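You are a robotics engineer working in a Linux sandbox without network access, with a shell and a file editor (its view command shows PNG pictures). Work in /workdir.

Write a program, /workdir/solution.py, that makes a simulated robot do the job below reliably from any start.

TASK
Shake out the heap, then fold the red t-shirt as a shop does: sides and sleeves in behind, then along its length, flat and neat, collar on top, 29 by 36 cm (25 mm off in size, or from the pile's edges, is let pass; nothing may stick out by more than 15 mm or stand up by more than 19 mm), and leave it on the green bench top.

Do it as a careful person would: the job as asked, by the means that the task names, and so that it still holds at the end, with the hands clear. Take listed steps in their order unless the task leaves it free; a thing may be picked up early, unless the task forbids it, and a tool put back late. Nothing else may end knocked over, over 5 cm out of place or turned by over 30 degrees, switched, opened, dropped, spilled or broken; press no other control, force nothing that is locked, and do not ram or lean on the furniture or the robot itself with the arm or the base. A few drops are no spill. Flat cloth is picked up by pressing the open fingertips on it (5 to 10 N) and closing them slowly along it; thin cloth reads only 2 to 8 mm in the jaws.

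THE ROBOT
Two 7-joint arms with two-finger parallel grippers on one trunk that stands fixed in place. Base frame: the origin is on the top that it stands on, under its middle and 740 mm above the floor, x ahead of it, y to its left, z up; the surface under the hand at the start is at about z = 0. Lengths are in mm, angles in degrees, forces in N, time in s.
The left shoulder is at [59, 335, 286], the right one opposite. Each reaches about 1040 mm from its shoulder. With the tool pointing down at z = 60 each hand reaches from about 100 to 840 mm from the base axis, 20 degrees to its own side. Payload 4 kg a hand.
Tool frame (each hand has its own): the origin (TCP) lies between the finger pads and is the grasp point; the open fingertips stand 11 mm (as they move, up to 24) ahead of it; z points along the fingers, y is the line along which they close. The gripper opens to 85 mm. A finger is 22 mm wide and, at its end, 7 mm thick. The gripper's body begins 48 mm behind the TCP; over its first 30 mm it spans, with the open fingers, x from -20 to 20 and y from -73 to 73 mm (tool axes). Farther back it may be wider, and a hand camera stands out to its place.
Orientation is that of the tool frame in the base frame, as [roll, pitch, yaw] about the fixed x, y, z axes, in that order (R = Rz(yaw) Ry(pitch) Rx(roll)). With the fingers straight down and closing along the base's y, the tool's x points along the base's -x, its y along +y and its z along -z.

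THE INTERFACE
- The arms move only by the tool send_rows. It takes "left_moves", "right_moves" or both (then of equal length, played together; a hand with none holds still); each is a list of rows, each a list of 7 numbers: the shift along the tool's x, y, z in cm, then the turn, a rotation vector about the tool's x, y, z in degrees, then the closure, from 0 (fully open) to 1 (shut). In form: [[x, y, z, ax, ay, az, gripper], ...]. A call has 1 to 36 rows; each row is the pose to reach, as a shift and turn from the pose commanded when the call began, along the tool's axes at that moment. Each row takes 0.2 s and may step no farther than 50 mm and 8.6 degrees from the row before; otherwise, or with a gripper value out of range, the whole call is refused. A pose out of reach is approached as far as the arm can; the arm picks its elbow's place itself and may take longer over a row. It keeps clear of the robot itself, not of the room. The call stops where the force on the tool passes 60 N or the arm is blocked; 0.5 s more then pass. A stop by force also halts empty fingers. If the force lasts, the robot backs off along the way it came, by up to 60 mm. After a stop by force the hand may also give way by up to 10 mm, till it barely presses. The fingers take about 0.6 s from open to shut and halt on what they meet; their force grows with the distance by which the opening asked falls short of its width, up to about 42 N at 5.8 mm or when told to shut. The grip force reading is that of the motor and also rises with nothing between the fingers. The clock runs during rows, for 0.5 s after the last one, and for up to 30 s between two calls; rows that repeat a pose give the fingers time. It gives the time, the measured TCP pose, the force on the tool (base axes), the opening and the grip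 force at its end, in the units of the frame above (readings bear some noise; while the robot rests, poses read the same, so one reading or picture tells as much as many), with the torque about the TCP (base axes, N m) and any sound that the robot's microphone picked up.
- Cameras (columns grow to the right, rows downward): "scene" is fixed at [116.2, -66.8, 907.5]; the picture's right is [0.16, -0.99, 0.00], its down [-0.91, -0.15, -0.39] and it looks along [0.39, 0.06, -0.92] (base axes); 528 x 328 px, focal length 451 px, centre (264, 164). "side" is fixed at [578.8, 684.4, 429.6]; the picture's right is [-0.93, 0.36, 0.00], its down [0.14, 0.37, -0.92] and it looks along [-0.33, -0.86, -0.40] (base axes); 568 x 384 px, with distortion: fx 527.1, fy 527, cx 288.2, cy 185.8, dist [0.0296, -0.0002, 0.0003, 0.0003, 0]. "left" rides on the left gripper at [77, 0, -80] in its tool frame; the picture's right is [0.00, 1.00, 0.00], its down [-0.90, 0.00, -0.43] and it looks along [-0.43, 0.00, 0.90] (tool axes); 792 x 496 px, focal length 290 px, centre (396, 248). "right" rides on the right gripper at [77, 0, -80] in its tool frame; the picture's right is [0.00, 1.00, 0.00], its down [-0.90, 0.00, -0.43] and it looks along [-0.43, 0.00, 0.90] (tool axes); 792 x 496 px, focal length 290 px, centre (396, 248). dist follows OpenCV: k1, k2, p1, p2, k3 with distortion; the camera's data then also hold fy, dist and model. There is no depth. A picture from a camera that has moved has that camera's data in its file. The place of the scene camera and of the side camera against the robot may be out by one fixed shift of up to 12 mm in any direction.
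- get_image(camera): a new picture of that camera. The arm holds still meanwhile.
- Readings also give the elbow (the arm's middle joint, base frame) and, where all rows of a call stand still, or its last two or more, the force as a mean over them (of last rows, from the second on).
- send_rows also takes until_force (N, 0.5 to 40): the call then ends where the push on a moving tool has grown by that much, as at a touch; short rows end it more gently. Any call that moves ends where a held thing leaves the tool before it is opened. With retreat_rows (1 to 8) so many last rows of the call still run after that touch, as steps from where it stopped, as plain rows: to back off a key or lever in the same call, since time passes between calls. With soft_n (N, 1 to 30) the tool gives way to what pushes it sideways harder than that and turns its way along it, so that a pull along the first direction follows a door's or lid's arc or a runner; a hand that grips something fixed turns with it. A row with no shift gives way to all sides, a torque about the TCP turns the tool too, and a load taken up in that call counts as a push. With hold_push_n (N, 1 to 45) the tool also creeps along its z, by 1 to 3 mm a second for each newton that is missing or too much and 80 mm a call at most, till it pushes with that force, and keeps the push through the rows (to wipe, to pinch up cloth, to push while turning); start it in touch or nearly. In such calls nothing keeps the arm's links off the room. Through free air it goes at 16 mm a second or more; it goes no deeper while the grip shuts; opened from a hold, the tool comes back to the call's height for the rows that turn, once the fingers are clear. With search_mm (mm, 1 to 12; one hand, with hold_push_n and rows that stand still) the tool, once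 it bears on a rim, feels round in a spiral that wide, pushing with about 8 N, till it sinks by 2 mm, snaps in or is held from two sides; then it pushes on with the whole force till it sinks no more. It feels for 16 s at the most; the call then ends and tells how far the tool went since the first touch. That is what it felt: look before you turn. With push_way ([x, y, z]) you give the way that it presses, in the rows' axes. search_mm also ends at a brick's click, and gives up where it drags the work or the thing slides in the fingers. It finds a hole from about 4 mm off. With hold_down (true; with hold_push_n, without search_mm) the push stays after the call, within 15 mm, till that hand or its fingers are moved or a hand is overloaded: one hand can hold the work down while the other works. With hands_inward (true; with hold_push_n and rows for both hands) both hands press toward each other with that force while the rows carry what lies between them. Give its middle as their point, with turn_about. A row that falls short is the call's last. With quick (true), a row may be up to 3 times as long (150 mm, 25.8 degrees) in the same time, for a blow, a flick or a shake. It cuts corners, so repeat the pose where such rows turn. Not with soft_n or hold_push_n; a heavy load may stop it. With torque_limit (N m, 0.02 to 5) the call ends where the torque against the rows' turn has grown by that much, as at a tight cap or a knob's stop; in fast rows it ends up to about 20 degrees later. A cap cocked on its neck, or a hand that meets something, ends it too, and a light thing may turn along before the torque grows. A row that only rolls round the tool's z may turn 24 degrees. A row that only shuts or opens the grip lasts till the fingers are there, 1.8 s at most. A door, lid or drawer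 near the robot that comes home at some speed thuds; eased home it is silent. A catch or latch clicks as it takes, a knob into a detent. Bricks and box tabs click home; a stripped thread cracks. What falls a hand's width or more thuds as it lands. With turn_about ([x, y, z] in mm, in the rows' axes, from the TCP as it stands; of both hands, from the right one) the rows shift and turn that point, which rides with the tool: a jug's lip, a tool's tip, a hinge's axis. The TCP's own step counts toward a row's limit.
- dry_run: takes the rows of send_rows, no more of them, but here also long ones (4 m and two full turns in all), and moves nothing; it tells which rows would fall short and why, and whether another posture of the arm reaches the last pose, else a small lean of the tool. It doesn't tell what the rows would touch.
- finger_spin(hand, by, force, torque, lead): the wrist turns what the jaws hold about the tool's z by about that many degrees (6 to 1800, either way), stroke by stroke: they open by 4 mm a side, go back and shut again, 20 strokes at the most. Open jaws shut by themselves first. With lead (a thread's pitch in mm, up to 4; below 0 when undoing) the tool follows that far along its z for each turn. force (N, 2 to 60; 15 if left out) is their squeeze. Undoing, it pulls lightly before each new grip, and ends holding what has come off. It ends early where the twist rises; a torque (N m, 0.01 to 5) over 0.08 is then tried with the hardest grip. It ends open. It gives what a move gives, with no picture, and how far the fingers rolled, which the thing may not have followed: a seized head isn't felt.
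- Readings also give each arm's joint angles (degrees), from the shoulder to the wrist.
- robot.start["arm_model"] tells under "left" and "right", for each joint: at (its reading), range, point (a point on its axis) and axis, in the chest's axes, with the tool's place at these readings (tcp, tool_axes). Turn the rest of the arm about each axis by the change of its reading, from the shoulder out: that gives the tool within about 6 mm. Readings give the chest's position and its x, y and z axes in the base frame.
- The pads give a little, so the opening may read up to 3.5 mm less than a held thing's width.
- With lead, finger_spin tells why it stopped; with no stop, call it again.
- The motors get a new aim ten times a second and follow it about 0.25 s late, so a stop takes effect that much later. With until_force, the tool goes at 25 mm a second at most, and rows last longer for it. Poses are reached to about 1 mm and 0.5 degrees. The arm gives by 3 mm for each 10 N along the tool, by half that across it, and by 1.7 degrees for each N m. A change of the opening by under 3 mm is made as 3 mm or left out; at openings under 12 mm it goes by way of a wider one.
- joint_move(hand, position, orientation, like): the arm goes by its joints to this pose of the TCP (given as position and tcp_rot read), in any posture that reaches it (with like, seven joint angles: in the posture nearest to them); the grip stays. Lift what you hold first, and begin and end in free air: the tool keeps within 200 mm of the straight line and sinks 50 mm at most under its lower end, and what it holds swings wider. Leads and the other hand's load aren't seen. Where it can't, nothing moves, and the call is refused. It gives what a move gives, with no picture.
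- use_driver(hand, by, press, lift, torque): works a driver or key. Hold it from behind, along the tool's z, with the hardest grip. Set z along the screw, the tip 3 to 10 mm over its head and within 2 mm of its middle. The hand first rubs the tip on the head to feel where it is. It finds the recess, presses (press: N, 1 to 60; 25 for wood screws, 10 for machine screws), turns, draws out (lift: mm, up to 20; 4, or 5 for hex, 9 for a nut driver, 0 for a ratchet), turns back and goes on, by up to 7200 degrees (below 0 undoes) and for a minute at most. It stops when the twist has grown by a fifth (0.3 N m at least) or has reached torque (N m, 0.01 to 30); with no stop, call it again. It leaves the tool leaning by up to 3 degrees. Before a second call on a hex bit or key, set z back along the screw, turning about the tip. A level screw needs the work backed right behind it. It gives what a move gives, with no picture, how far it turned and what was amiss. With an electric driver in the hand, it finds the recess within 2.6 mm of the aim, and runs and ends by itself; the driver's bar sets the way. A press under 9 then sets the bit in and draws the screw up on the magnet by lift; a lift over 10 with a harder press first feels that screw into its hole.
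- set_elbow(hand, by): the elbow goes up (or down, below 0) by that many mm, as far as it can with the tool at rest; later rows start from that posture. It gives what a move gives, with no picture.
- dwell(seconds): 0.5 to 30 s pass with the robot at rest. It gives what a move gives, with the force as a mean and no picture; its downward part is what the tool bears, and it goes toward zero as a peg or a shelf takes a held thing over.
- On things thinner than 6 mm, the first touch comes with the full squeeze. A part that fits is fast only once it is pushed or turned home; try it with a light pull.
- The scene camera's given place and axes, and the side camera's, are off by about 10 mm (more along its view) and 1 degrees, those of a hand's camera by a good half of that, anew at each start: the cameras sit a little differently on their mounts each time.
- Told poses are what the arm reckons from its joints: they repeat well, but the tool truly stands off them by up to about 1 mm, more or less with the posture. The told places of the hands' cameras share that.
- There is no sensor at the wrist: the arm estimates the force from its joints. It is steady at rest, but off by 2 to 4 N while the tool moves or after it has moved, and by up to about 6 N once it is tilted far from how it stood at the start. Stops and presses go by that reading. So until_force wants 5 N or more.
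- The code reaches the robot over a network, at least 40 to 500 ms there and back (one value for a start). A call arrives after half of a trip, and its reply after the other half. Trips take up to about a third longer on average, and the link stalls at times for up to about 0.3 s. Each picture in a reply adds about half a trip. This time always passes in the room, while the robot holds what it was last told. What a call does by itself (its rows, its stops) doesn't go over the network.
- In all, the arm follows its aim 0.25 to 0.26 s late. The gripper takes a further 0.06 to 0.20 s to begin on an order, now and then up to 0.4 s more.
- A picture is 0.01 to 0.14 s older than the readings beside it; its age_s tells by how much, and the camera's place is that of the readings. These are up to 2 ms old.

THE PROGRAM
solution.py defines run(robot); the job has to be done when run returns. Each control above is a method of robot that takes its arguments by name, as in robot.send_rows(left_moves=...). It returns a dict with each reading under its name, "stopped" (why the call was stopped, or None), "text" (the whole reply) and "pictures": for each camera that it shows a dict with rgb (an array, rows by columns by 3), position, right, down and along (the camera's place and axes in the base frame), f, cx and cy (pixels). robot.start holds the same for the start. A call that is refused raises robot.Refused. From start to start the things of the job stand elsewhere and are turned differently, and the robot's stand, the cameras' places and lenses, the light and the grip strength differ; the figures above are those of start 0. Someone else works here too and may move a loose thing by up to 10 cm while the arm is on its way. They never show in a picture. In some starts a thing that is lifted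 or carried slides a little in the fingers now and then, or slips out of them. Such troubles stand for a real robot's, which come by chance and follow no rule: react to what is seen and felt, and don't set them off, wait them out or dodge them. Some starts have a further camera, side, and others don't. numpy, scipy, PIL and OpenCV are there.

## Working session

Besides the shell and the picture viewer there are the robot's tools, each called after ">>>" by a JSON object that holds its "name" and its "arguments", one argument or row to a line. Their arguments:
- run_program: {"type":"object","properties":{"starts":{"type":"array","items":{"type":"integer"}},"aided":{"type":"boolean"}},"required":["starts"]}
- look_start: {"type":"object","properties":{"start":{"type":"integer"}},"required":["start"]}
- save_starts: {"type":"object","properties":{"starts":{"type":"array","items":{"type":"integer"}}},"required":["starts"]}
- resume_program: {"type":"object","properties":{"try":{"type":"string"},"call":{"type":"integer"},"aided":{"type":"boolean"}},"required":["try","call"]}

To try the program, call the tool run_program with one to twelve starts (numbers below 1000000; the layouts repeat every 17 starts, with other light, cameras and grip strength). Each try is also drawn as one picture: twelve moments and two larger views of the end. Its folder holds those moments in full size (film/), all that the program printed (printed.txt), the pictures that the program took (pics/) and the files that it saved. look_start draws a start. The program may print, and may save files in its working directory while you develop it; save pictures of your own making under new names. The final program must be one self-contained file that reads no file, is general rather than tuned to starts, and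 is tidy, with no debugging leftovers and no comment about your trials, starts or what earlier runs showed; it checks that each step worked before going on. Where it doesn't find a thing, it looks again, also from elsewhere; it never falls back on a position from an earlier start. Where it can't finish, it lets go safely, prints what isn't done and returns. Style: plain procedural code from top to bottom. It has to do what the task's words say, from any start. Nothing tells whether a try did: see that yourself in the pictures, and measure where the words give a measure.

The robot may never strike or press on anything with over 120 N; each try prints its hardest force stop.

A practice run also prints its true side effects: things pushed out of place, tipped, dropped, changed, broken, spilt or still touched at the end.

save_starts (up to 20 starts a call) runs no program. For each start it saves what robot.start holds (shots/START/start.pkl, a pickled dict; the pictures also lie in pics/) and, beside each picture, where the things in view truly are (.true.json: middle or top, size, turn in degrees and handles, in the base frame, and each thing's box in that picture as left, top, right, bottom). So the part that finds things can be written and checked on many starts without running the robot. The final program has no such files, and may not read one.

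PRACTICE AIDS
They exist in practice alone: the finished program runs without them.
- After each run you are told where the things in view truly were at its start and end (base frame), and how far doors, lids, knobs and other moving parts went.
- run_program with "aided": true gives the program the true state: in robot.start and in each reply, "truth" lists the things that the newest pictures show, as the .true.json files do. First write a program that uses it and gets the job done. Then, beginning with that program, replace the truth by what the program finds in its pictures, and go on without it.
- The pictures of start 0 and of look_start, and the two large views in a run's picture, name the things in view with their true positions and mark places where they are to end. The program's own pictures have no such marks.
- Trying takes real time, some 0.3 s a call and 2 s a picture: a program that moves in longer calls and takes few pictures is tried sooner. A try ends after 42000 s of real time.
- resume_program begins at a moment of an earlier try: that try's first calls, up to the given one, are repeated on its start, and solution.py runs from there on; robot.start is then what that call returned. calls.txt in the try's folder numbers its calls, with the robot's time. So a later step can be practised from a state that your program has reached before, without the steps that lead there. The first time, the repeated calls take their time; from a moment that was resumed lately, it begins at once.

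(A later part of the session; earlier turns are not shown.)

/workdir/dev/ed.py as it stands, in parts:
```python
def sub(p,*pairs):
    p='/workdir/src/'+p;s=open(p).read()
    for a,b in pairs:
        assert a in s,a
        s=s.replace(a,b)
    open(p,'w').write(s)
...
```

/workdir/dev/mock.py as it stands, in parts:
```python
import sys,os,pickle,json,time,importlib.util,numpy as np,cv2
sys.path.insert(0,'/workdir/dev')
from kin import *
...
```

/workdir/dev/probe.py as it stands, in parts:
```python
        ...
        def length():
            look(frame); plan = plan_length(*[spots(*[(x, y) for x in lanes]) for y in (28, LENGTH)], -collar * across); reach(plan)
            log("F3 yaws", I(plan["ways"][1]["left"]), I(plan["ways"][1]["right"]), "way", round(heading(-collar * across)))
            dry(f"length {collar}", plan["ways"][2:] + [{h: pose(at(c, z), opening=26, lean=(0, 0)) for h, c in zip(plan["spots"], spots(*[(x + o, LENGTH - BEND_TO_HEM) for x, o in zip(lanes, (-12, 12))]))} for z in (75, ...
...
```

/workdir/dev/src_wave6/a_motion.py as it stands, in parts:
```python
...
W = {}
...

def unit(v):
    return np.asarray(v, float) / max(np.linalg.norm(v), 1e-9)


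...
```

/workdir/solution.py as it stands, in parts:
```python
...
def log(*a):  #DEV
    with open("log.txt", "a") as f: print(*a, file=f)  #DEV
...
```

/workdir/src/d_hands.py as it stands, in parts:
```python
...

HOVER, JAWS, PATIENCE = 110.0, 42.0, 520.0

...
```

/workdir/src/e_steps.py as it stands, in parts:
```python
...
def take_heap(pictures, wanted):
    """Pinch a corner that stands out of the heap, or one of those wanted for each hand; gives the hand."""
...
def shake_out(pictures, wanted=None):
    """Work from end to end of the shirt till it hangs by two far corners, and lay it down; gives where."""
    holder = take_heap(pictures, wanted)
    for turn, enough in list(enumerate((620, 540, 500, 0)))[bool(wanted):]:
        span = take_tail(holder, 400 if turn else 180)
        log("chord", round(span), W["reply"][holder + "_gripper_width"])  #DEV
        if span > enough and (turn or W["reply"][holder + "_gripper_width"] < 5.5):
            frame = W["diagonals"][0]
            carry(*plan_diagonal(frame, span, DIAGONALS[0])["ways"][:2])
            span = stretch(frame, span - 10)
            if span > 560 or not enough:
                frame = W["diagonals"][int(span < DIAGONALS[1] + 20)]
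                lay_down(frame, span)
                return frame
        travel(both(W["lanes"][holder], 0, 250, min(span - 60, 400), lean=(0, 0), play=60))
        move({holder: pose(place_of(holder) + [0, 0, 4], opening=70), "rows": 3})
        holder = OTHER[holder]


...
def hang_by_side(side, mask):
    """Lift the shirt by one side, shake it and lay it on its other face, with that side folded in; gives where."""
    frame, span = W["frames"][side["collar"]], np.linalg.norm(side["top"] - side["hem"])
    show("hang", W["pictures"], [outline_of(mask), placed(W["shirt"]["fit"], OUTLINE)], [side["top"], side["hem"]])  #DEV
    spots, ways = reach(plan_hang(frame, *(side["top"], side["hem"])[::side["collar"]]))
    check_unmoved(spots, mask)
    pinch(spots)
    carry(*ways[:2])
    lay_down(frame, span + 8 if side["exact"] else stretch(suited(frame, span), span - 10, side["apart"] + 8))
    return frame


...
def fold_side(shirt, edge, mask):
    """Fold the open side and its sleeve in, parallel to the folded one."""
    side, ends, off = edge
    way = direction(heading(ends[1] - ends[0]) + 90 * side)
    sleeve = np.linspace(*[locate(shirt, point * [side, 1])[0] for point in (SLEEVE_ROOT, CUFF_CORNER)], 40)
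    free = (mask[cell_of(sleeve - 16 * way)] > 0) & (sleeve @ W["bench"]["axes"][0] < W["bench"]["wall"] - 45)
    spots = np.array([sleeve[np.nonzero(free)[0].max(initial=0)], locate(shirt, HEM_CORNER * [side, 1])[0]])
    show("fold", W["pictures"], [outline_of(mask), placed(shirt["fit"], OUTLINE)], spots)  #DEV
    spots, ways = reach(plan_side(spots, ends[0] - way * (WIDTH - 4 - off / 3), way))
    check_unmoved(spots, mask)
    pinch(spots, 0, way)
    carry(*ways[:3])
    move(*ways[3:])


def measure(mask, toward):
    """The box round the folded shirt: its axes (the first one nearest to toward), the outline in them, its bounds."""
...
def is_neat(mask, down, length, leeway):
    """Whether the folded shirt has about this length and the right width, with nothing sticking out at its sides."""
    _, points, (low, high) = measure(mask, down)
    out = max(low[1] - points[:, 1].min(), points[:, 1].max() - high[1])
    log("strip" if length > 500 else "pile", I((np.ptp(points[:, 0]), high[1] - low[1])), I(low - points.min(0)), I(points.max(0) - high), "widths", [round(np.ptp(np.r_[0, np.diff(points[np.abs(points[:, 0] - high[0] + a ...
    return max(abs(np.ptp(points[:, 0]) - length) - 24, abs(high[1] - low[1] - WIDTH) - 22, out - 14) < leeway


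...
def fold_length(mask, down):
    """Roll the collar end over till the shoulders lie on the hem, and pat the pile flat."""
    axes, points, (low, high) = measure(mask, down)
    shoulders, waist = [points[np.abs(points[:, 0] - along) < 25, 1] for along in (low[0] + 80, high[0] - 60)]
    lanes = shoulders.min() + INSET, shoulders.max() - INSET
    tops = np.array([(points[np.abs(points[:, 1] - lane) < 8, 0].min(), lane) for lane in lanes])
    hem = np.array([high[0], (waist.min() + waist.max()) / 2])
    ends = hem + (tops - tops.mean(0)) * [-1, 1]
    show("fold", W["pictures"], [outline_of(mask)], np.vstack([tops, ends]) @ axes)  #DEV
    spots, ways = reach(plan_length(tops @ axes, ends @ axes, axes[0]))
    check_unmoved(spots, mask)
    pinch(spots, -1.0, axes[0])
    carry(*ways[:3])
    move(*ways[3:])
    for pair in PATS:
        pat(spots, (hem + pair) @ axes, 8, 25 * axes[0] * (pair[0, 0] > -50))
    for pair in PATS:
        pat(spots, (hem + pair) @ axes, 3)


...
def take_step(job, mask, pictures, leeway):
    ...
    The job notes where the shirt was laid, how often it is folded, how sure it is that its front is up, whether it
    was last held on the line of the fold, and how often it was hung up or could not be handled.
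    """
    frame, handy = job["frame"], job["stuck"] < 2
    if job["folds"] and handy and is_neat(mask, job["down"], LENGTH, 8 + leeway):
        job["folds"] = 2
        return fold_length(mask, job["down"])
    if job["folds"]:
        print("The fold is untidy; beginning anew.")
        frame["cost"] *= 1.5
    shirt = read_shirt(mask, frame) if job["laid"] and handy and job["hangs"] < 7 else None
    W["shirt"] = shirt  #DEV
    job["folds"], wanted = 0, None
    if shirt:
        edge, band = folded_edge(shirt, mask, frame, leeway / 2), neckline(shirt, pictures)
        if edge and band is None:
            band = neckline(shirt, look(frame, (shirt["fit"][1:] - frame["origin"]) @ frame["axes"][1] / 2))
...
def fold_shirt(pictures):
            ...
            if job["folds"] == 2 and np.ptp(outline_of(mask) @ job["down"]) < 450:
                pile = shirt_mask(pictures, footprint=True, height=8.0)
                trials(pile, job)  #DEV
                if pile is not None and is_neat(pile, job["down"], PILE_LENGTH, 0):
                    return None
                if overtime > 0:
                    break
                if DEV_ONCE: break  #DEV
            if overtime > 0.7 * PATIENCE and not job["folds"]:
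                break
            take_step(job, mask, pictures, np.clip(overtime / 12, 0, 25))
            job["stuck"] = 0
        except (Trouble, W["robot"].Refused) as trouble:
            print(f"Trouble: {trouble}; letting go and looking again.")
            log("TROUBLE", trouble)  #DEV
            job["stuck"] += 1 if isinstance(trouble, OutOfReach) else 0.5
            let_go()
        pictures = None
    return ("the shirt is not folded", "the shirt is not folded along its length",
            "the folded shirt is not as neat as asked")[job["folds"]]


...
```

View /workdir/v/d0.png

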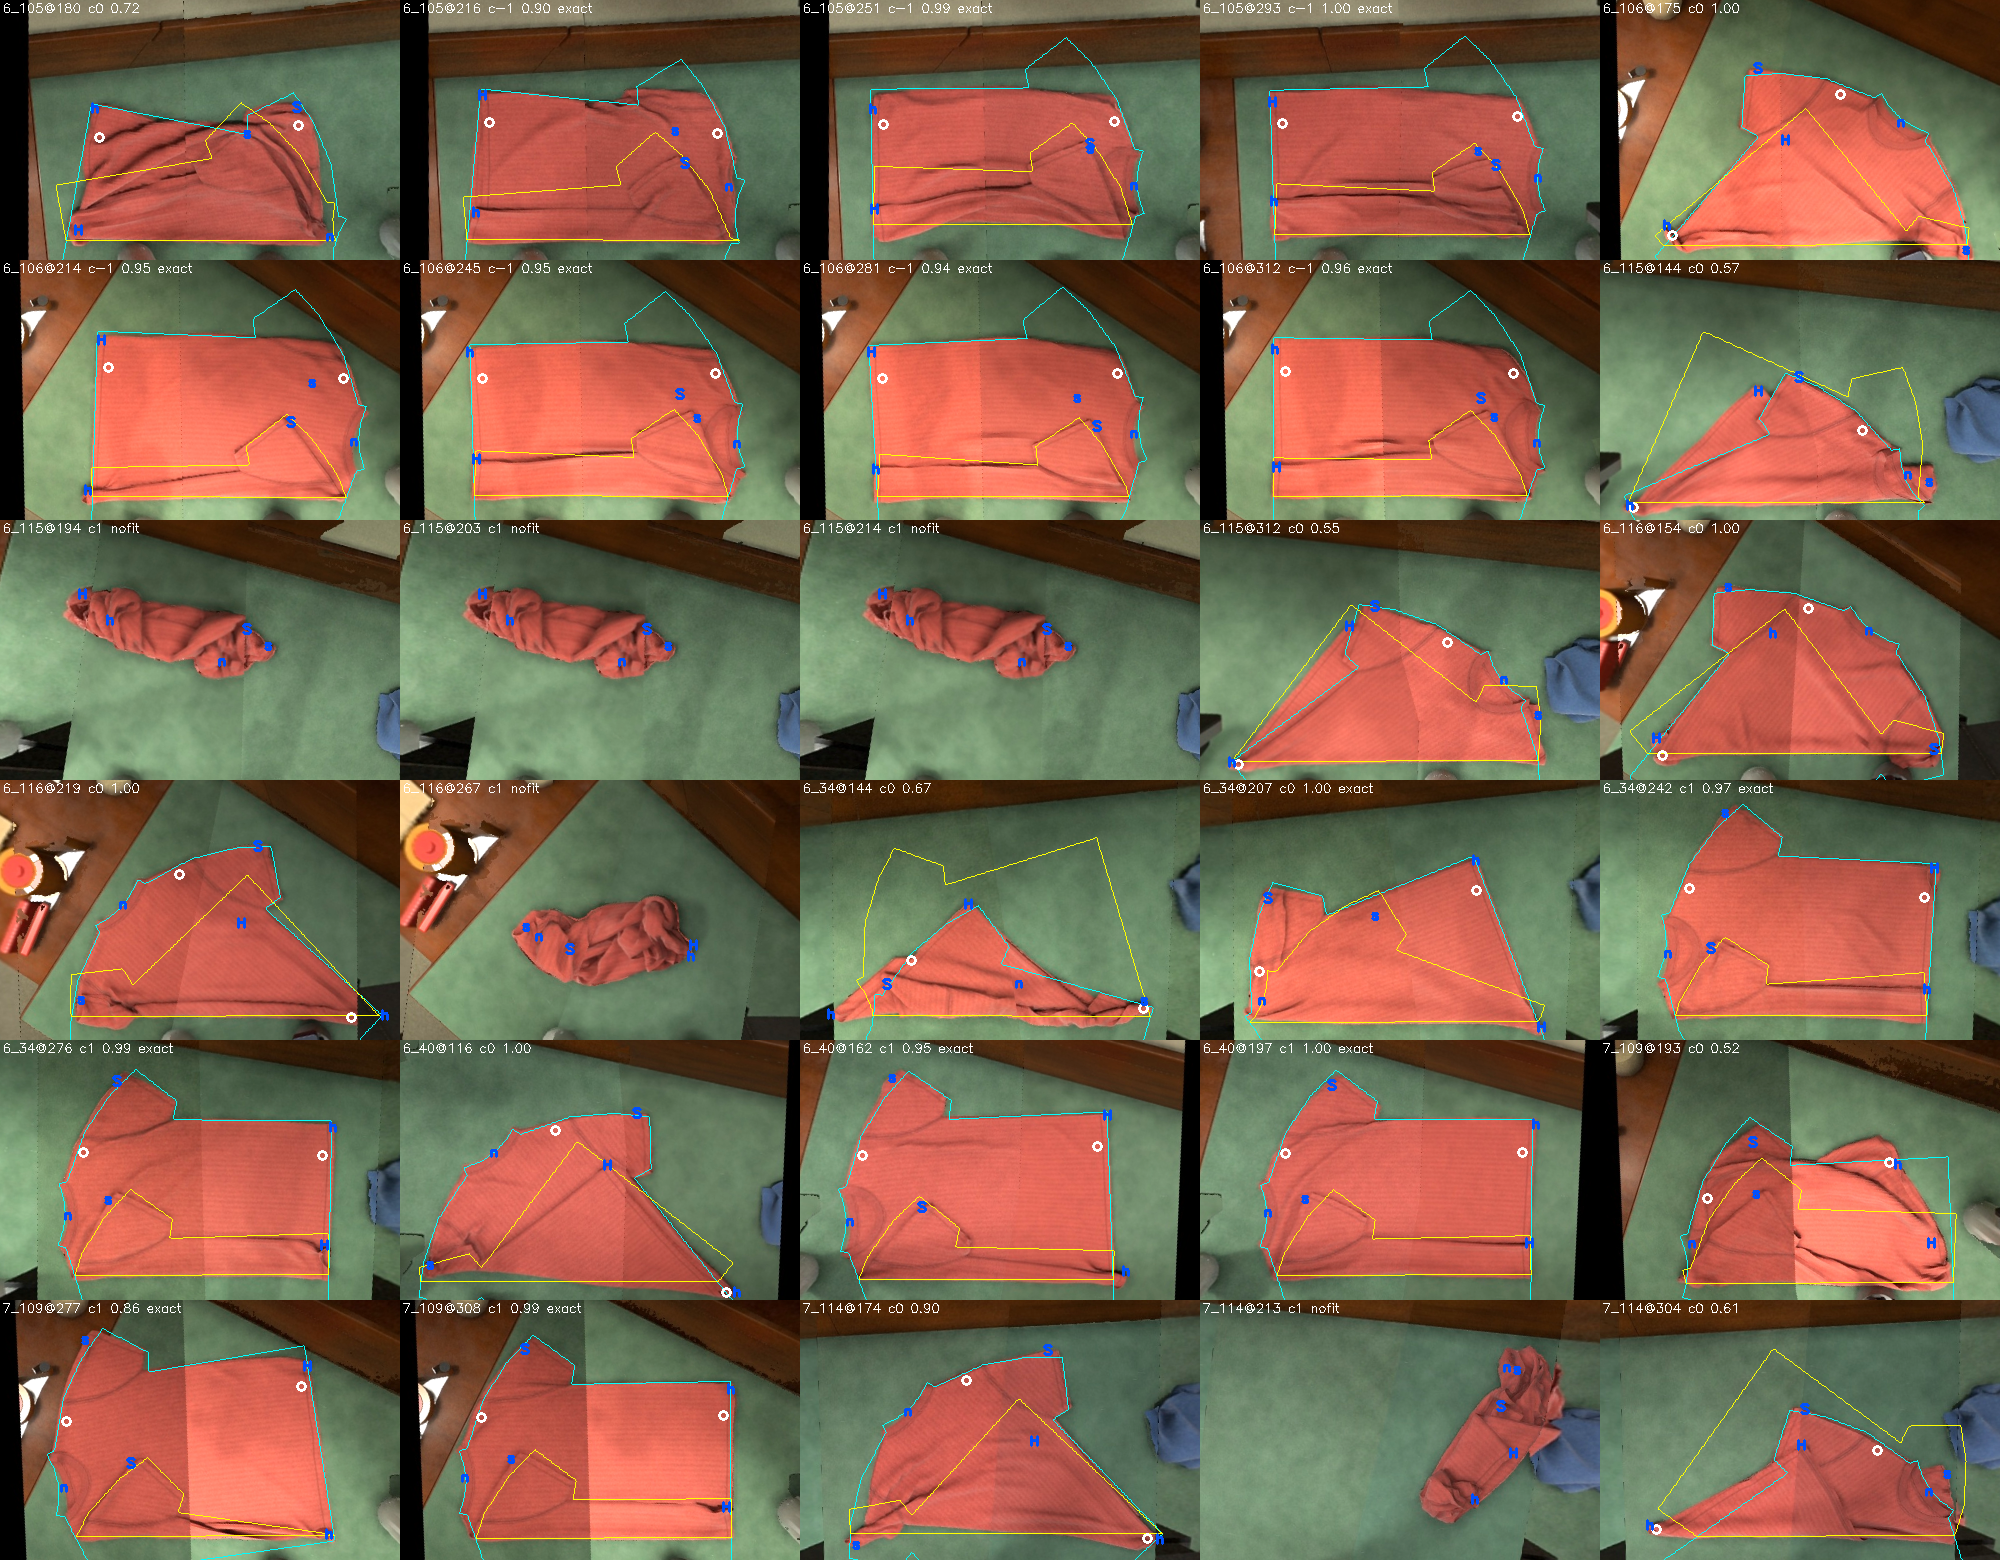

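View /workdir/v/d1.png

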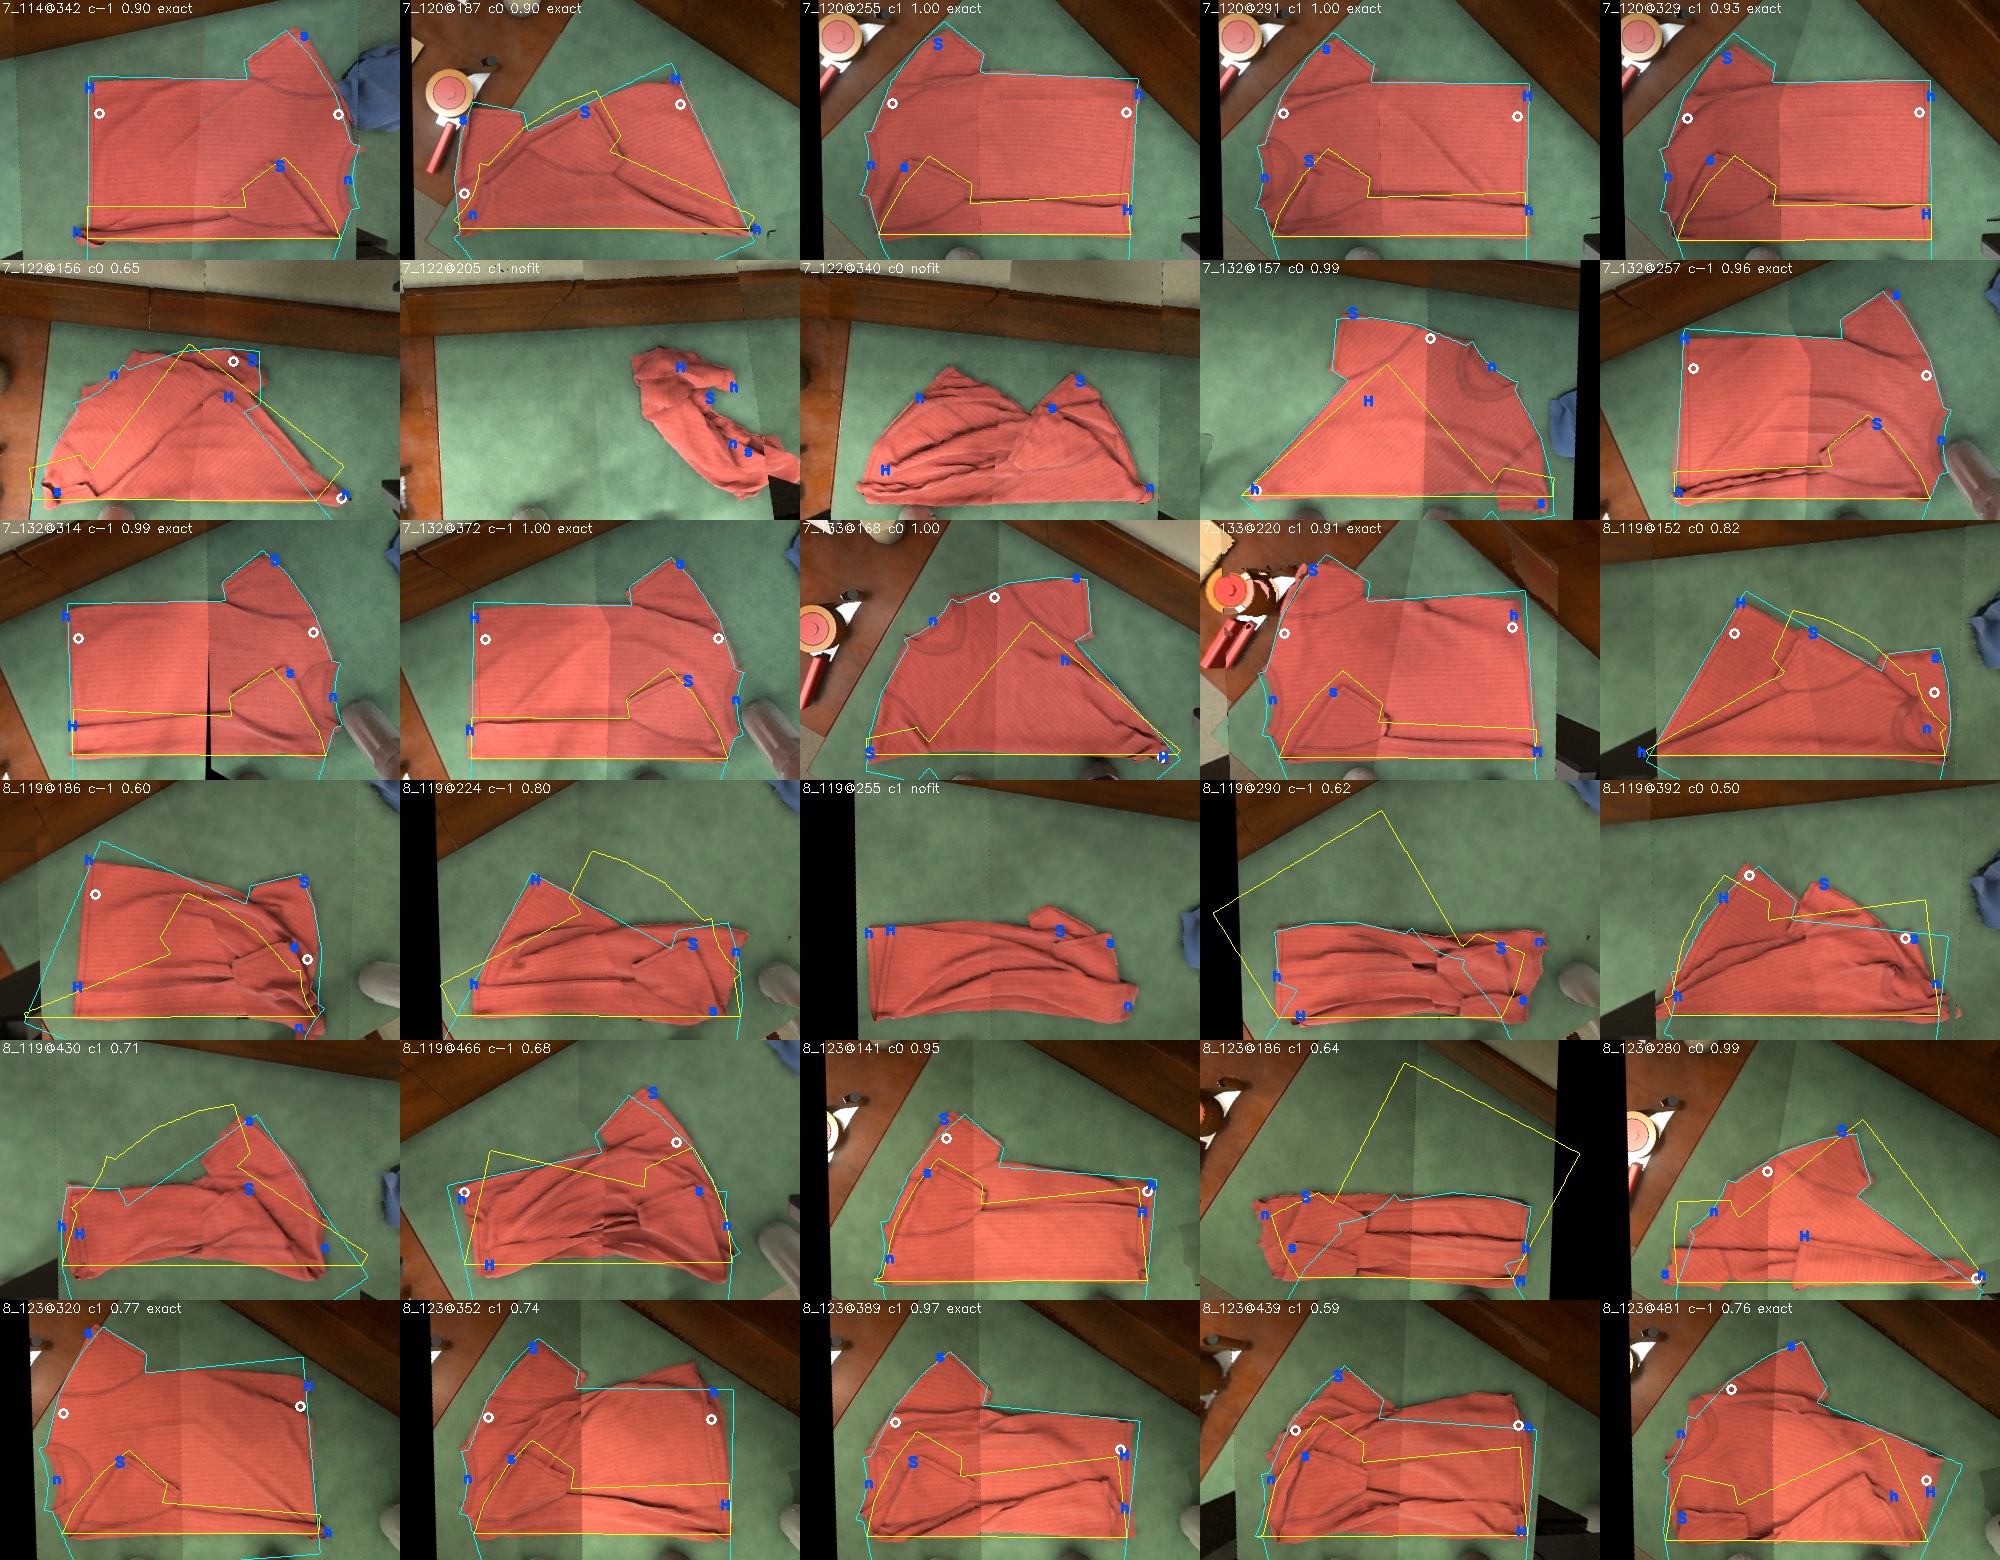

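View /workdir/v/d2.png

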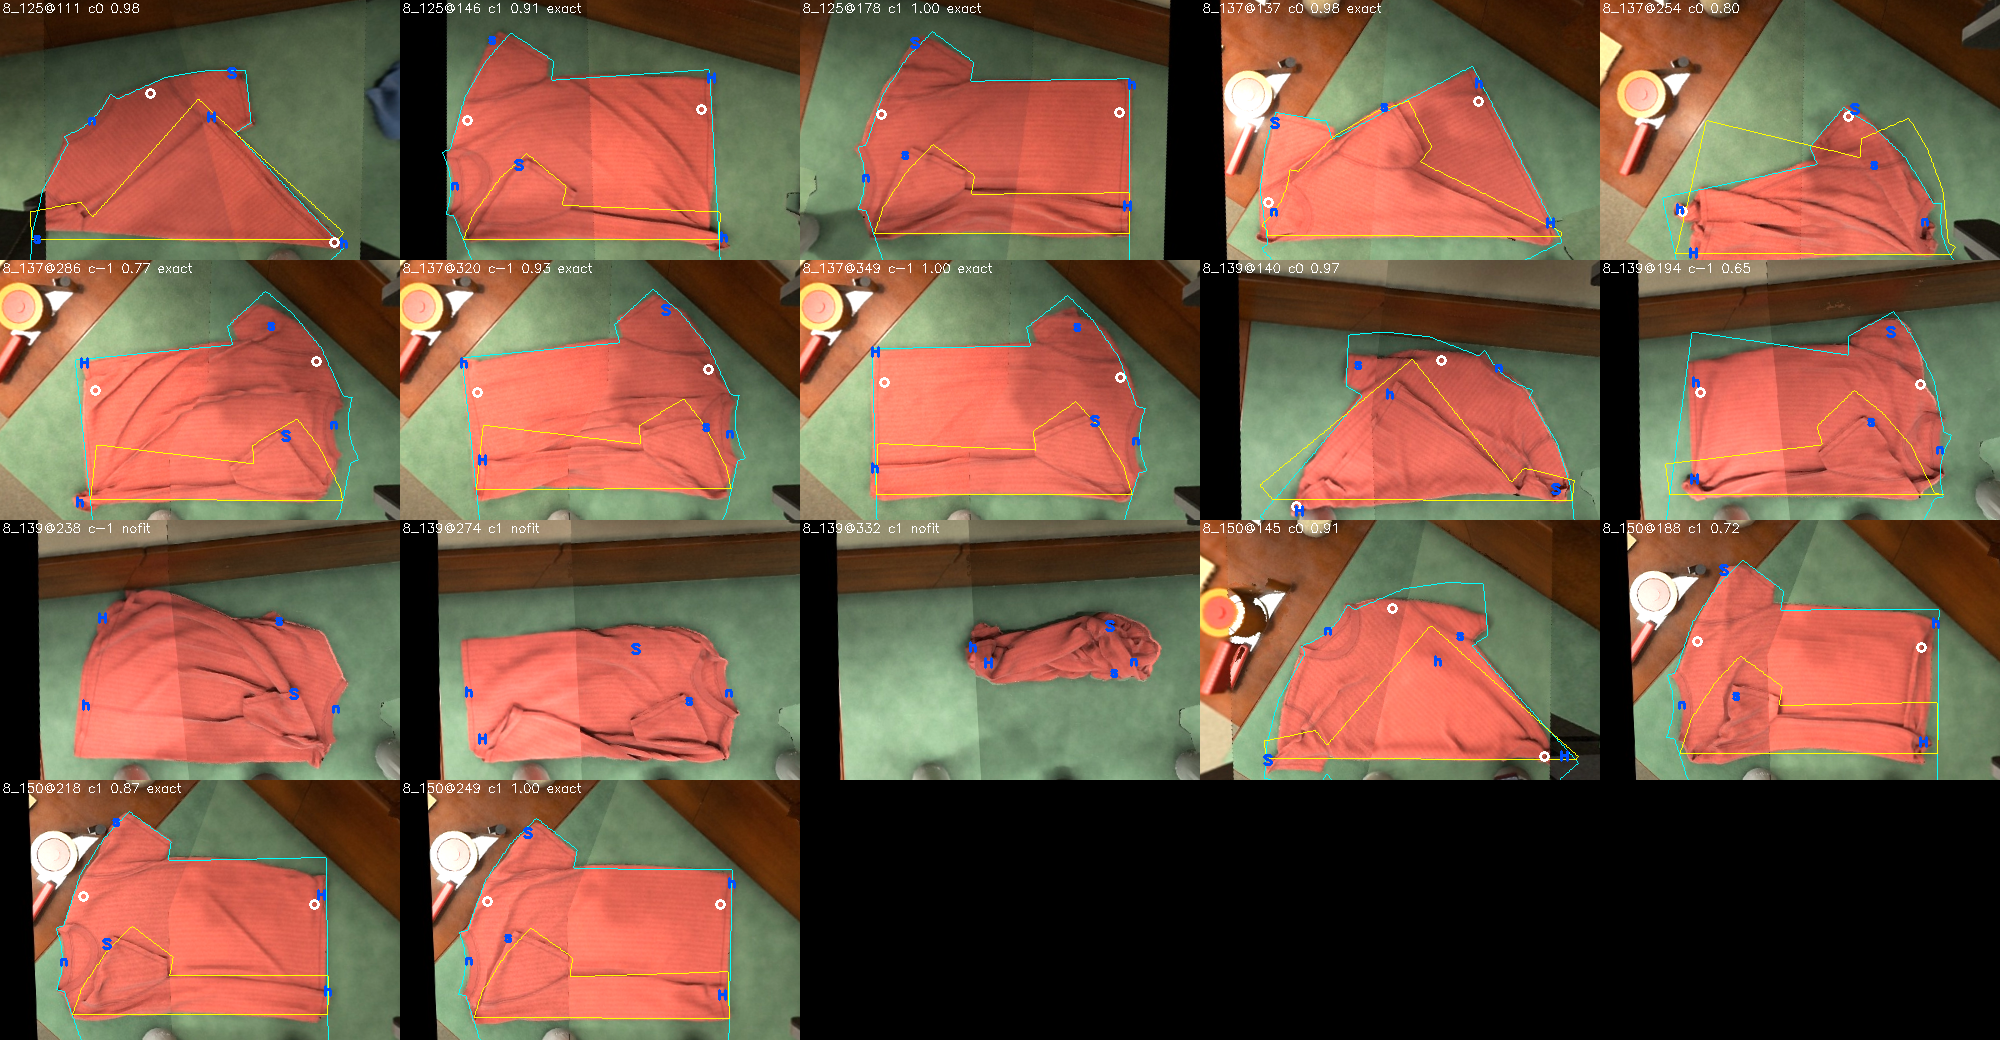

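```bash
cd /workdir && cat > /tmp/e2.py <<'EOF'
import sys; sys.path.insert(0,'/workdir/dev')
from ed import *
sub('d_hands.py',('110.0, 42.0, 520.0','110.0, 42.0, 450.0'))
sub('e_steps.py',
('overtime > 0.7 * PATIENCE and not job["folds"]','overtime > PATIENCE / 3 and not job["folds"]'),
('''    holder = take_heap(pictures, wanted)
''','''    tell("Shaking the shirt out.")
    holder = take_heap(pictures, wanted)
'''),
('''    frame, span = W["frames"][side["collar"]], np.linalg.norm(side["top"] - side["hem"])
''','''    tell("Turning the shirt over by one side.")
    frame, span = W["frames"][side["collar"]], np.linalg.norm(side["top"] - side["hem"])
'''),
('''    side, ends, off = edge
''','''    tell("Folding the other side in.")
    side, ends, off = edge
'''),
('''    axes, points, (low, high) = measure(mask, down)
    shoulders''','''    tell("Folding the shirt along its length.")
    axes, points, (low, high) = measure(mask, down)
    shoulders'''),
('print("The fold is untidy; beginning anew.")','tell("The fold is untidy; beginning anew.")'),
('print(f"Trouble: {trouble}; letting go and looking again.")','tell(f"Trouble: {trouble}; letting go and looking again.")'),
('''    log("strip" if length''','''    tell(f"The fold measures {np.ptp(points[:, 0]):.0f} by {high[1] - low[1]:.0f} mm; it juts out by {out:.0f} mm.")
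    log("strip" if length'''),
)
sub('a_motion.py',('''def unit(v):''','''def tell(text):
    print(f"{W['reply']['clock']:4.0f} s  {text}")


def unit(v):'''))
EOF
python3 /tmp/e2.py && ./build.sh && ./build.sh final && awk 'length>120{print FILENAME": "FNR}' solution.py; python3 -m pyflakes solution.py 2>&1 | head; wc -l solution.py; grep -n "log(\|show(\|snap(\|DEV\|truth" solution.py; tail -c 200 solution.py | cat -A | tail -3; head -c 600 runs/018_start125/calls.txt; echo; tail -30 dev/mock.py
(OMP_NUM_THREADS=1 OPENBLAS_NUM_THREADS=1 timeout 560 python3 dev/mock.py solution.py 0 31 > loc/f_0.txt 2>&1 & OMP_NUM_THREADS=1 OPENBLAS_NUM_THREADS=1 timeout 560 python3 dev/mock.py solution.py 4 32 > loc/f_4.txt 2>&1; wait); grep -v holds loc/f_0.txt loc/f_4.txt | cut -c1-200
```

```text
python3.13: No module named pyflakes
1457 solution.py
417:    red, blue = np.log(rgb[..., 0] / rgb[..., 1]), np.log(rgb[..., 2] / rgb[..., 1])
734:            red = np.log(np.asarray(picture["rgb"], np.float32)[..., 0] + 8)
    except (Trouble, robot.Refused) as trouble:$
        amiss = f"the shirt is not folded ({trouble})"$
    print(f"Not done: {amiss}." if amiss else "The shirt is shaken out and folded.")$
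1 6.3 s send_rows
2 9.4 s send_rows
3 9.7 s get_image
4 10.0 s get_image
5 15.3 s send_rows
6 15.6 s get_image
7 15.9 s get_image
8 19.0 s send_rows
9 19.3 s get_image
10 19.7 s get_image
11 53.0 s send_rows
12 57.4 s send_rows
13 57.8 s get_image
14 62.4 s send_rows
15 68.3 s send_rows
16 71.1 s send_rows
17 77.0 s send_rows
18 77.2 s get_image
19 80.6 s send_rows
20 80.9 s get_image
21 85.5 s send_rows
22 90.6 s send_rows
23 91.8 s send_rows
24 92.7 s send_rows
25 93.8 s send_rows
26 94.8 s send_rows
27 95.7 s send_rows
28 96.8 s send_rows
29 97.8 s send_rows
30 100.0 s send_rows
31 107.4 s 
        return np.ascontiguousarray(img[...,:3].clip(0,255).astype(np.uint8))
    def pic(s,k):
        if k in s.q:
            p,R,_,_=fk(s.M[k],s.q[k]);cam=dict(position=p+R@[77,0,-80],right=R@[0,1.,0],down=R@[-.9021,0,-.4315],along=R@[-.4315,0,.9021],f=289.5,cx=396.,cy=248.);size=(792,496)
        else:cam={a:b for a,b in s.cams[k].items() if a not in('rgb','dist')};R=np.eye(3);size=s.cams[k]['rgb'].shape[1::-1]
        d,E=s.err[k];E=R@E@R.T;true={**cam,'position':cam['position']+R@d,**{a:E@cam[a] for a in('right','down','along')}}
        return {**cam,'age_s':.05,'rgb':s.render(true,size)}
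    def get_image(s,camera):
        s.enter();s.tick();r={'stopped':None,'pictures':{camera:s.pic(camera)}}
        if s.aided:r['truth']=s.truth()
        s.cpu=time.process_time();return r
    def preset(s,W):
        c=int(os.environ.get('HUNG',0))
        if not c:return None
        if c==2:c=min((1,-1),key=lambda c:W['frames'][c]['cost'])
        frame=W['frames'][c];P=s.c.P;L=P[:,1].max();t=P[:,0]+135;z=3+1.6*P[:,2]+np.clip(-t/8+.5,0,1)*(7-3.2*P[:,2]);b=np.abs(t);E=frame['extent']
        if E<500:z=np.where(t>2*E-501,z+6*np.clip((E-t)/8+.5,0,1),z);z=np.where(t>E,3-1.6*P[:,2],z);b=np.where(t>E,2*E-b,b)
        xy=frame['origin']+np.c_[b,c*(P[:,1]-L+358)]@frame['axes'];s.c.x=f4(np.c_[xy,z]);s.c.v*=0
        for k in range(40):s.c.step()
        return frame
    def savefilm(s,f,cols=5,last=40):
        F=s.film[-last:] or [np.zeros((220,320,3),np.uint8)];F=F+[F[0]*0]*(-len(F)%cols);cv2.imwrite(f,np.vstack([np.hstack(F[i:i+cols]) for i in range(0,len(F),cols)])[:,:,::-1])
def load(f):
    sp=importlib.util.spec_from_file_location('sol',f);m=importlib.util.module_from_spec(sp);sp.loader.exec_module(m);return m
if __name__=='__main__':
    m=load(os.path.abspath(sys.argv[1]));n,seed=int(sys.argv[2]),int(sys.argv[3]);d=f'/workdir/loc/{n}_{seed}';os.makedirs(d,exist_ok=True);os.chdir(d);os.system('rm -f *')
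    r=Robot(n,seed);t0=time.time()
    try:m.run(r)
    finally:
        r.savefilm('film.png');print(*r.ev,sep='\n');print('clock',round(r.clock),'awake',round(r.awake),'compute',round(r.comp,1),'real',round(time.time()-t0))
```

```bash
cd /workdir && cat > dev/undef.py <<'EOF'
import ast,builtins,symtable,sys
src=open(sys.argv[1]).read();top=symtable.symtable(src,'s','exec')
g={s.get_name() for s in top.get_symbols() if s.is_assigned() or s.is_imported() or s.is_namespace()};used=set()
def walk(t):
    for s in t.get_symbols():
        if s.is_referenced() and (s.is_global() or t is top):
            used.add(s.get_name())
            if s.get_name() not in g and not hasattr(builtins,s.get_name()):print('undefined',s.get_name(),t.get_name())
        if t is not top and s.is_local() and not s.is_referenced() and s.get_name()!='_' and not any(s.get_name() in [x.get_name() for x in c.get_symbols()] for c in t.get_children()):print('unused local',s.get_name(),t.get_name())
    for c in t.get_children():walk(c)
walk(top);print('unused globals',g-used)
EOF
python3 dev/undef.py solution.py; export OMP_NUM_THREADS=1 OPENBLAS_NUM_THREADS=1
(timeout 270 python3 -u dev/mock.py solution.py 0 31 > loc/f_0.txt 2>&1 & HUNG=2 timeout 270 python3 -u dev/mock.py dev_solution.py 4 32 > loc/f_4.txt 2>&1; wait); grep -v holds loc/f_0.txt loc/f_4.txt | cut -c1-200; grep -E '^frame' loc/4_32/log.txt
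```

```text
unused local way goals_of
unused local .0 genexpr
unused local strain move
unused local stats shirt_mask
unused local count green_rim
unused local hull survey
unused local ahead survey
unused local turn survey
unused local height survey
unused local band neckline
unused local normals neckline
unused local patch neckline
unused local shift neckline
unused local across likely_frames
unused local .0 genexpr
unused local height both
unused local yaws both
unused local rest both
unused local half both
unused local frame look
unused local aside look
unused local grips lambda
unused local yaws lambda
unused local height plan_reach
unused local toward pinch
unused local width way
unused local lift way
unused local tops shake
unused local dip shake
unused local .0 genexpr
unused local held plan_diagonal
unused local span plan_diagonal
unused local opening stage
unused local lanes plan_frame
unused local y plan_frame
unused local .0 genexpr
unused local inward take_heap
unused local merit take_heap
unused local .0 genexpr
unused local hands pat
unused local spots pat
unused local shift pat
unused local height pat
unused local points fold_length
unused globals {'run'}
loc/f_0.txt:  18 s  Shaking the shirt out.
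loc/f_0.txt:  97 s  Turning the shirt over by one side.
loc/f_0.txt: 126 s  Turning the shirt over by one side.
loc/f_0.txt: 152 s  Turning the shirt over by one side.
loc/f_0.txt: 178 s  Folding the other side in.
loc/f_0.txt: 197 s  The fold measures 684 by 273 mm; it juts out by 7 mm.
loc/f_0.txt: 197 s  Folding the shirt along its length.
loc/f_0.txt: 250 s  The fold measures 369 by 395 mm; it juts out by 6 mm.
loc/f_0.txt: 250 s  The fold measures 372 by 401 mm; it juts out by 8 mm.
loc/f_0.txt: 250 s  The fold is untidy; beginning anew.
loc/f_0.txt: 250 s  Shaking the shirt out.
loc/f_4.txt:  24 s  Folding the other side in.
loc/f_4.txt:  40 s  The fold measures 668 by 281 mm; it juts out by 8 mm.
loc/f_4.txt:  40 s  Folding the shirt along its length.
loc/f_4.txt:  97 s  The fold measures 328 by 362 mm; it juts out by 17 mm.
loc/f_4.txt:Not done: the folded shirt is not as neat as asked.
loc/f_4.txt:clock 97 awake 60 compute 101.2 real 215
frame 1 {'cost': 175, 'origin': [115, 164], 'angle': -15, 'extent': 510} [560, 400]
frame -1 {'cost': 118, 'origin': [115, 164], 'angle': -15, 'extent': 408} [440, 400]
frame 0 {'cost': 64, 'origin': [175, 260], 'angle': -18, 'extent': 460} [540, 380]
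frame 0 {'cost': 50, 'origin': [200, 284], 'angle': -15, 'extent': 475} [555, 395]
```

```bash
cd /workdir && cp -r src dev/src_wave7 && cp solution.py dev/solution_wave7.py
```

```text
(no output)
```

>>> {"name": "run_program", "arguments": {
  "starts": [204,208,211,213,217,219]
}}

```text
start 204: the program ran to its end; ended at 647 s after 225 calls; force stops 0; side effects: none; picture: runs/019_start204/film.png
truly, at the start (base frame, mm): green bench top top [348.0, -199.0, 0.0], turned 90.0 degrees; red t-shirt middle [428.0, 259.0, 44.0], its own corners (two of the hem, then the upper outer ends) [[520.0, 236.0, 5.0], [411.0, 245.0, 2.0], [548.0, 353.0, 12.0], [472.0, 179.0, 1.0]], the middle of its top edge [335.0, 327.0, 4.0], 12% lying open; twine spool middle [588.0, 575.0, 39.0], turned 90.0 degrees
truly, at the end (base frame, mm): green bench top top [348.0, -199.0, 0.0], turned 90.0 degrees; red t-shirt middle [364.0, -178.0, 7.0], its own corners (two of the hem, then the upper outer ends) [[510.0, -115.0, 10.0], [281.0, 238.0, 4.0], [674.0, -87.0, 4.0], [134.0, -497.0, 7.0]], the middle of its top edge [481.0, -405.0, 2.0], 64% lying open
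truly, parts that move: brown carton right top flap turns from 90 (shut) to 0 (open) degrees: -0 at the start, -0 to -0 on the way, -0 at the end
  19 s  Shaking the shirt out.
 174 s  Turning the shirt over by one side.
 219 s  Turning the shirt over by one side.
 252 s  Turning the shirt over by one side.
 286 s  Shaking the shirt out.
 416 s  Turning the shirt over by one side.
 453 s  Turning the shirt over by one side.
 485 s  Turning the shirt over by one side.
 529 s  Turning the shirt over by one side.
 563 s  Shaking the shirt out.
Not done: the shirt is not folded.

start 208: the program ran to its end; ended at 627 s after 175 calls; force stops 0; side effects: none; picture: runs/019_start208/film.png
truly, at the start (base frame, mm): green bench top top [105.0, -33.0, 0.0], turned 45.0 degrees; red t-shirt middle [469.0, 237.0, 44.0], its own corners (two of the hem, then the upper outer ends) [[535.0, 170.0, 5.0], [448.0, 234.0, 2.0], [620.0, 255.0, 12.0], [465.0, 146.0, 1.0]], the middle of its top edge [425.0, 344.0, 4.0], 12% lying open; red tape gun middle [584.0, 574.0, 29.0], turned -35.0 degrees; twine spool middle [822.0, 344.0, 39.0], turned 45.0 degrees
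truly, at the end (base frame, mm): green bench top top [105.0, -33.0, 0.0], turned 45.0 degrees; red t-shirt middle [359.0, 130.0, 8.0], its own corners (two of the hem, then the upper outer ends) [[58.0, -122.0, 14.0], [348.0, -158.0, 2.0], [668.0, 152.0, 1.0], [404.0, 262.0, 6.0]], the middle of its top edge [420.0, 398.0, 2.0], 71% lying open
truly, parts that move: brown carton right bottom flap turns from 90 (shut) to 0 (open) degrees: -0 at the start, -0 to -0 on the way, -0 at the end; brown carton right wall turns from 90 (shut) to 0 (open) degrees: 2 at the start, 2 to 2 on the way, 2 at the end; brown carton back bottom flap turns from 90 (shut) to 0 (open) degrees: 0 at the start, 0 to 0 on the way, 0 at the end
  22 s  Shaking the shirt out.
 203 s  Turning the shirt over by one side.
 203 s  Trouble: the arms can't do it from here; letting go and looking again.
 232 s  Turning the shirt over by one side.
 276 s  Trouble: the way is not free; letting go and looking again.
 299 s  Shaking the shirt out.
 411 s  Turning the shirt over by one side.
 465 s  Turning the shirt over by one side.
 517 s  Turning the shirt over by one side.
 580 s  Turning the shirt over by one side.
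Not done: the shirt is not folded.

start 211: the program ran to its end; ended at 634 s after 194 calls; force stops 0; side effects: shore tee is still touched; picture: runs/019_start211/film.png
truly, at the start (base frame, mm): green bench top top [105.0, -104.0, 0.0], turned 45.0 degrees; red t-shirt middle [523.0, 90.0, 44.0], its own corners (two of the hem, then the upper outer ends) [[607.0, 46.0, 4.0], [504.0, 80.0, 2.0], [660.0, 155.0, 12.0], [548.0, 2.0, 1.0]], the middle of its top edge [447.0, 177.0, 4.0], 12% lying open
truly, at the end (base frame, mm): green bench top top [105.0, -104.0, 0.0], turned 45.0 degrees; red t-shirt middle [171.0, 19.0, 13.0], its own corners (two of the hem, then the upper outer ends) [[344.0, 259.0, 4.0], [389.0, 234.0, 2.0], [275.0, -167.0, 1.0], [140.0, -88.0, 1.0]], the middle of its top edge [-14.0, -189.0, 33.0], 47% lying open
truly, parts that move: brown carton right bottom flap turns from 90 (shut) to 0 (open) degrees: -0 at the start, -0 to -0 on the way, -0 at the end; brown carton right wall turns from 90 (shut) to 0 (open) degrees: 2 at the start, 2 to 2 on the way, 2 at the end; brown carton back bottom flap turns from 90 (shut) to 0 (open) degrees: 0 at the start, 0 to 0 on the way, 0 at the end; brown carton back wall turns from 90 (shut) to 0 (open) degrees: 178 at the start, 178 to 178 on the way, 178 at the end
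  18 s  Shaking the shirt out.
 138 s  Turning the shirt over by one side.
 178 s  Turning the shirt over by one side.
 230 s  Turning the shirt over by one side.
 230 s  Trouble: the arms can't do it from here; letting go and looking again.
 255 s  Turning the shirt over by one side.
 255 s  Trouble: the arms can't do it from here; letting go and looking again.
 277 s  Shaking the shirt out.
 344 s  Turning the shirt over by one side.
 393 s  Turning the shirt over by one side.
 393 s  Trouble: the arms can't do it from here; letting go and looking again.
 422 s  Turning the shirt over by one side.
 422 s  Trouble: the arms can't do it from here; letting go and looking again.
 446 s  Shaking the shirt out.
 500 s  Trouble: stopped in row 15 (right hand): the held thing left the tool; the commanded pose is now the measured one; letting go and looking again.
 510 s  Shaking the shirt out.
Not done: the shirt is not folded.

start 213: the program ran to its end; ended at 347 s after 120 calls; force stops 0; side effects: none; picture: runs/019_start213/film.png
truly, at the start (base frame, mm): green bench top top [348.0, -249.0, 0.0], turned 90.0 degrees; red t-shirt middle [419.0, 195.0, 44.0], its own corners (two of the hem, then the upper outer ends) [[511.0, 216.0, 5.0], [411.0, 174.0, 2.0], [481.0, 333.0, 12.0], [496.0, 145.0, 1.0]], the middle of its top edge [305.0, 212.0, 4.0], 12% lying open
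truly, at the end (base frame, mm): green bench top top [348.0, -249.0, 0.0], turned 90.0 degrees; red t-shirt middle [394.0, 21.0, 12.0], its own corners (two of the hem, then the upper outer ends) [[329.0, 176.0, 5.0], [462.0, 137.0, 13.0], [371.0, 69.0, 10.0], [457.0, 80.0, 24.0]], the middle of its top edge [416.0, 168.0, 6.0], 28% lying open
truly, parts that move: brown carton right top flap turns from 90 (shut) to 0 (open) degrees: -0 at the start, -0 to -0 on the way, -0 at the end; brown carton back top flap turns from 90 (shut) to 0 (open) degrees: 0 at the start, 0 to 0 on the way, 0 at the end; brown carton back wall turns from 90 (shut) to 0 (open) degrees: 178 at the start, 178 to 178 on the way, 178 at the end
  20 s  Shaking the shirt out.
 161 s  Turning the shirt over by one side.
 194 s  Turning the shirt over by one side.
 225 s  Turning the shirt over by one side.
 256 s  Folding the other side in.
 280 s  The fold measures 693 by 285 mm; it juts out by 3 mm.
 280 s  Folding the shirt along its length.
 346 s  The fold measures 355 by 297 mm; it juts out by 3 mm.
The shirt is shaken out and folded.

start 217: the program ran to its end; ended at 531 s after 182 calls; force stops 0; side effects: none; picture: runs/019_start217/film.png
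truly, at the start (base frame, mm): green bench top top [248.0, -199.0, 0.0], turned 90.0 degrees; red t-shirt middle [425.0, 228.0, 44.0], its own corners (two of the hem, then the upper outer ends) [[519.0, 241.0, 5.0], [416.0, 208.0, 2.0], [499.0, 361.0, 12.0], [497.0, 172.0, 1.0]], the middle of its top edge [313.0, 254.0, 4.0], 12% lying open
truly, at the end (base frame, mm): green bench top top [248.0, -199.0, 0.0], turned 90.0 degrees; red t-shirt middle [319.0, 197.0, 10.0], its own corners (two of the hem, then the upper outer ends) [[314.0, 363.0, 6.0], [414.0, 307.0, 16.0], [287.0, 250.0, 5.0], [389.0, 239.0, 20.0]], the middle of its top edge [393.0, 339.0, 2.0], 28% lying open
truly, parts that move: brown carton right top flap turns from 90 (shut) to 0 (open) degrees: -0 at the start, -0 to -0 on the way, -0 at the end; brown carton back top flap turns from 90 (shut) to 0 (open) degrees: 0 at the start, 0 to 0 on the way, 0 at the end; brown carton back wall turns from 90 (shut) to 0 (open) degrees: 178 at the start, 178 to 178 on the way, 178 at the end
  18 s  Shaking the shirt out.
 170 s  Turning the shirt over by one side.
 206 s  Shaking the shirt out.
 308 s  Turning the shirt over by one side.
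 353 s  Turning the shirt over by one side.
 394 s  Turning the shirt over by one side.
 438 s  Folding the other side in.
 463 s  The fold measures 693 by 283 mm; it juts out by 4 mm.
 463 s  Folding the shirt along its length.
 530 s  The fold measures 344 by 291 mm; it juts out by 3 mm.
The shirt is shaken out and folded.

start 219: the program ran to its end; ended at 395 s after 130 calls; force stops 0; side effects: none; picture: runs/019_start219/film.png
truly, at the start (base frame, mm): green bench top top [298.0, -249.0, 0.0], turned 90.0 degrees; red t-shirt middle [414.0, 177.0, 44.0], its own corners (two of the hem, then the upper outer ends) [[504.0, 204.0, 4.0], [407.0, 156.0, 2.0], [466.0, 319.0, 12.0], [494.0, 132.0, 1.0]], the middle of its top edge [299.0, 185.0, 4.0], 12% lying open; twine spool middle [538.0, 525.0, 39.0], turned 90.0 degrees
truly, at the end (base frame, mm): green bench top top [298.0, -249.0, 0.0], turned 90.0 degrees; red t-shirt middle [369.0, -300.0, 11.0], its own corners (two of the hem, then the upper outer ends) [[457.0, -431.0, 9.0], [322.0, -462.0, 7.0], [416.0, -363.0, 10.0], [336.0, -319.0, 5.0]], the middle of its top edge [414.0, -466.0, 2.0], 29% lying open
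truly, parts that move: brown carton right top flap turns from 90 (shut) to 0 (open) degrees: -0 at the start, -0 to -0 on the way, -0 at the end; brown carton back top flap turns from 90 (shut) to 0 (open) degrees: 0 at the start, 0 to 0 on the way, 0 at the end
  20 s  Shaking the shirt out.
 148 s  Shaking the shirt out.
 229 s  Turning the shirt over by one side.
 269 s  Turning the shirt over by one side.
 304 s  Folding the other side in.
 327 s  The fold measures 683 by 288 mm; it juts out by 7 mm.
 327 s  Folding the shirt along its length.
 393 s  The fold measures 354 by 295 mm; it juts out by 4 mm.
The shirt is shaken out and folded.
```

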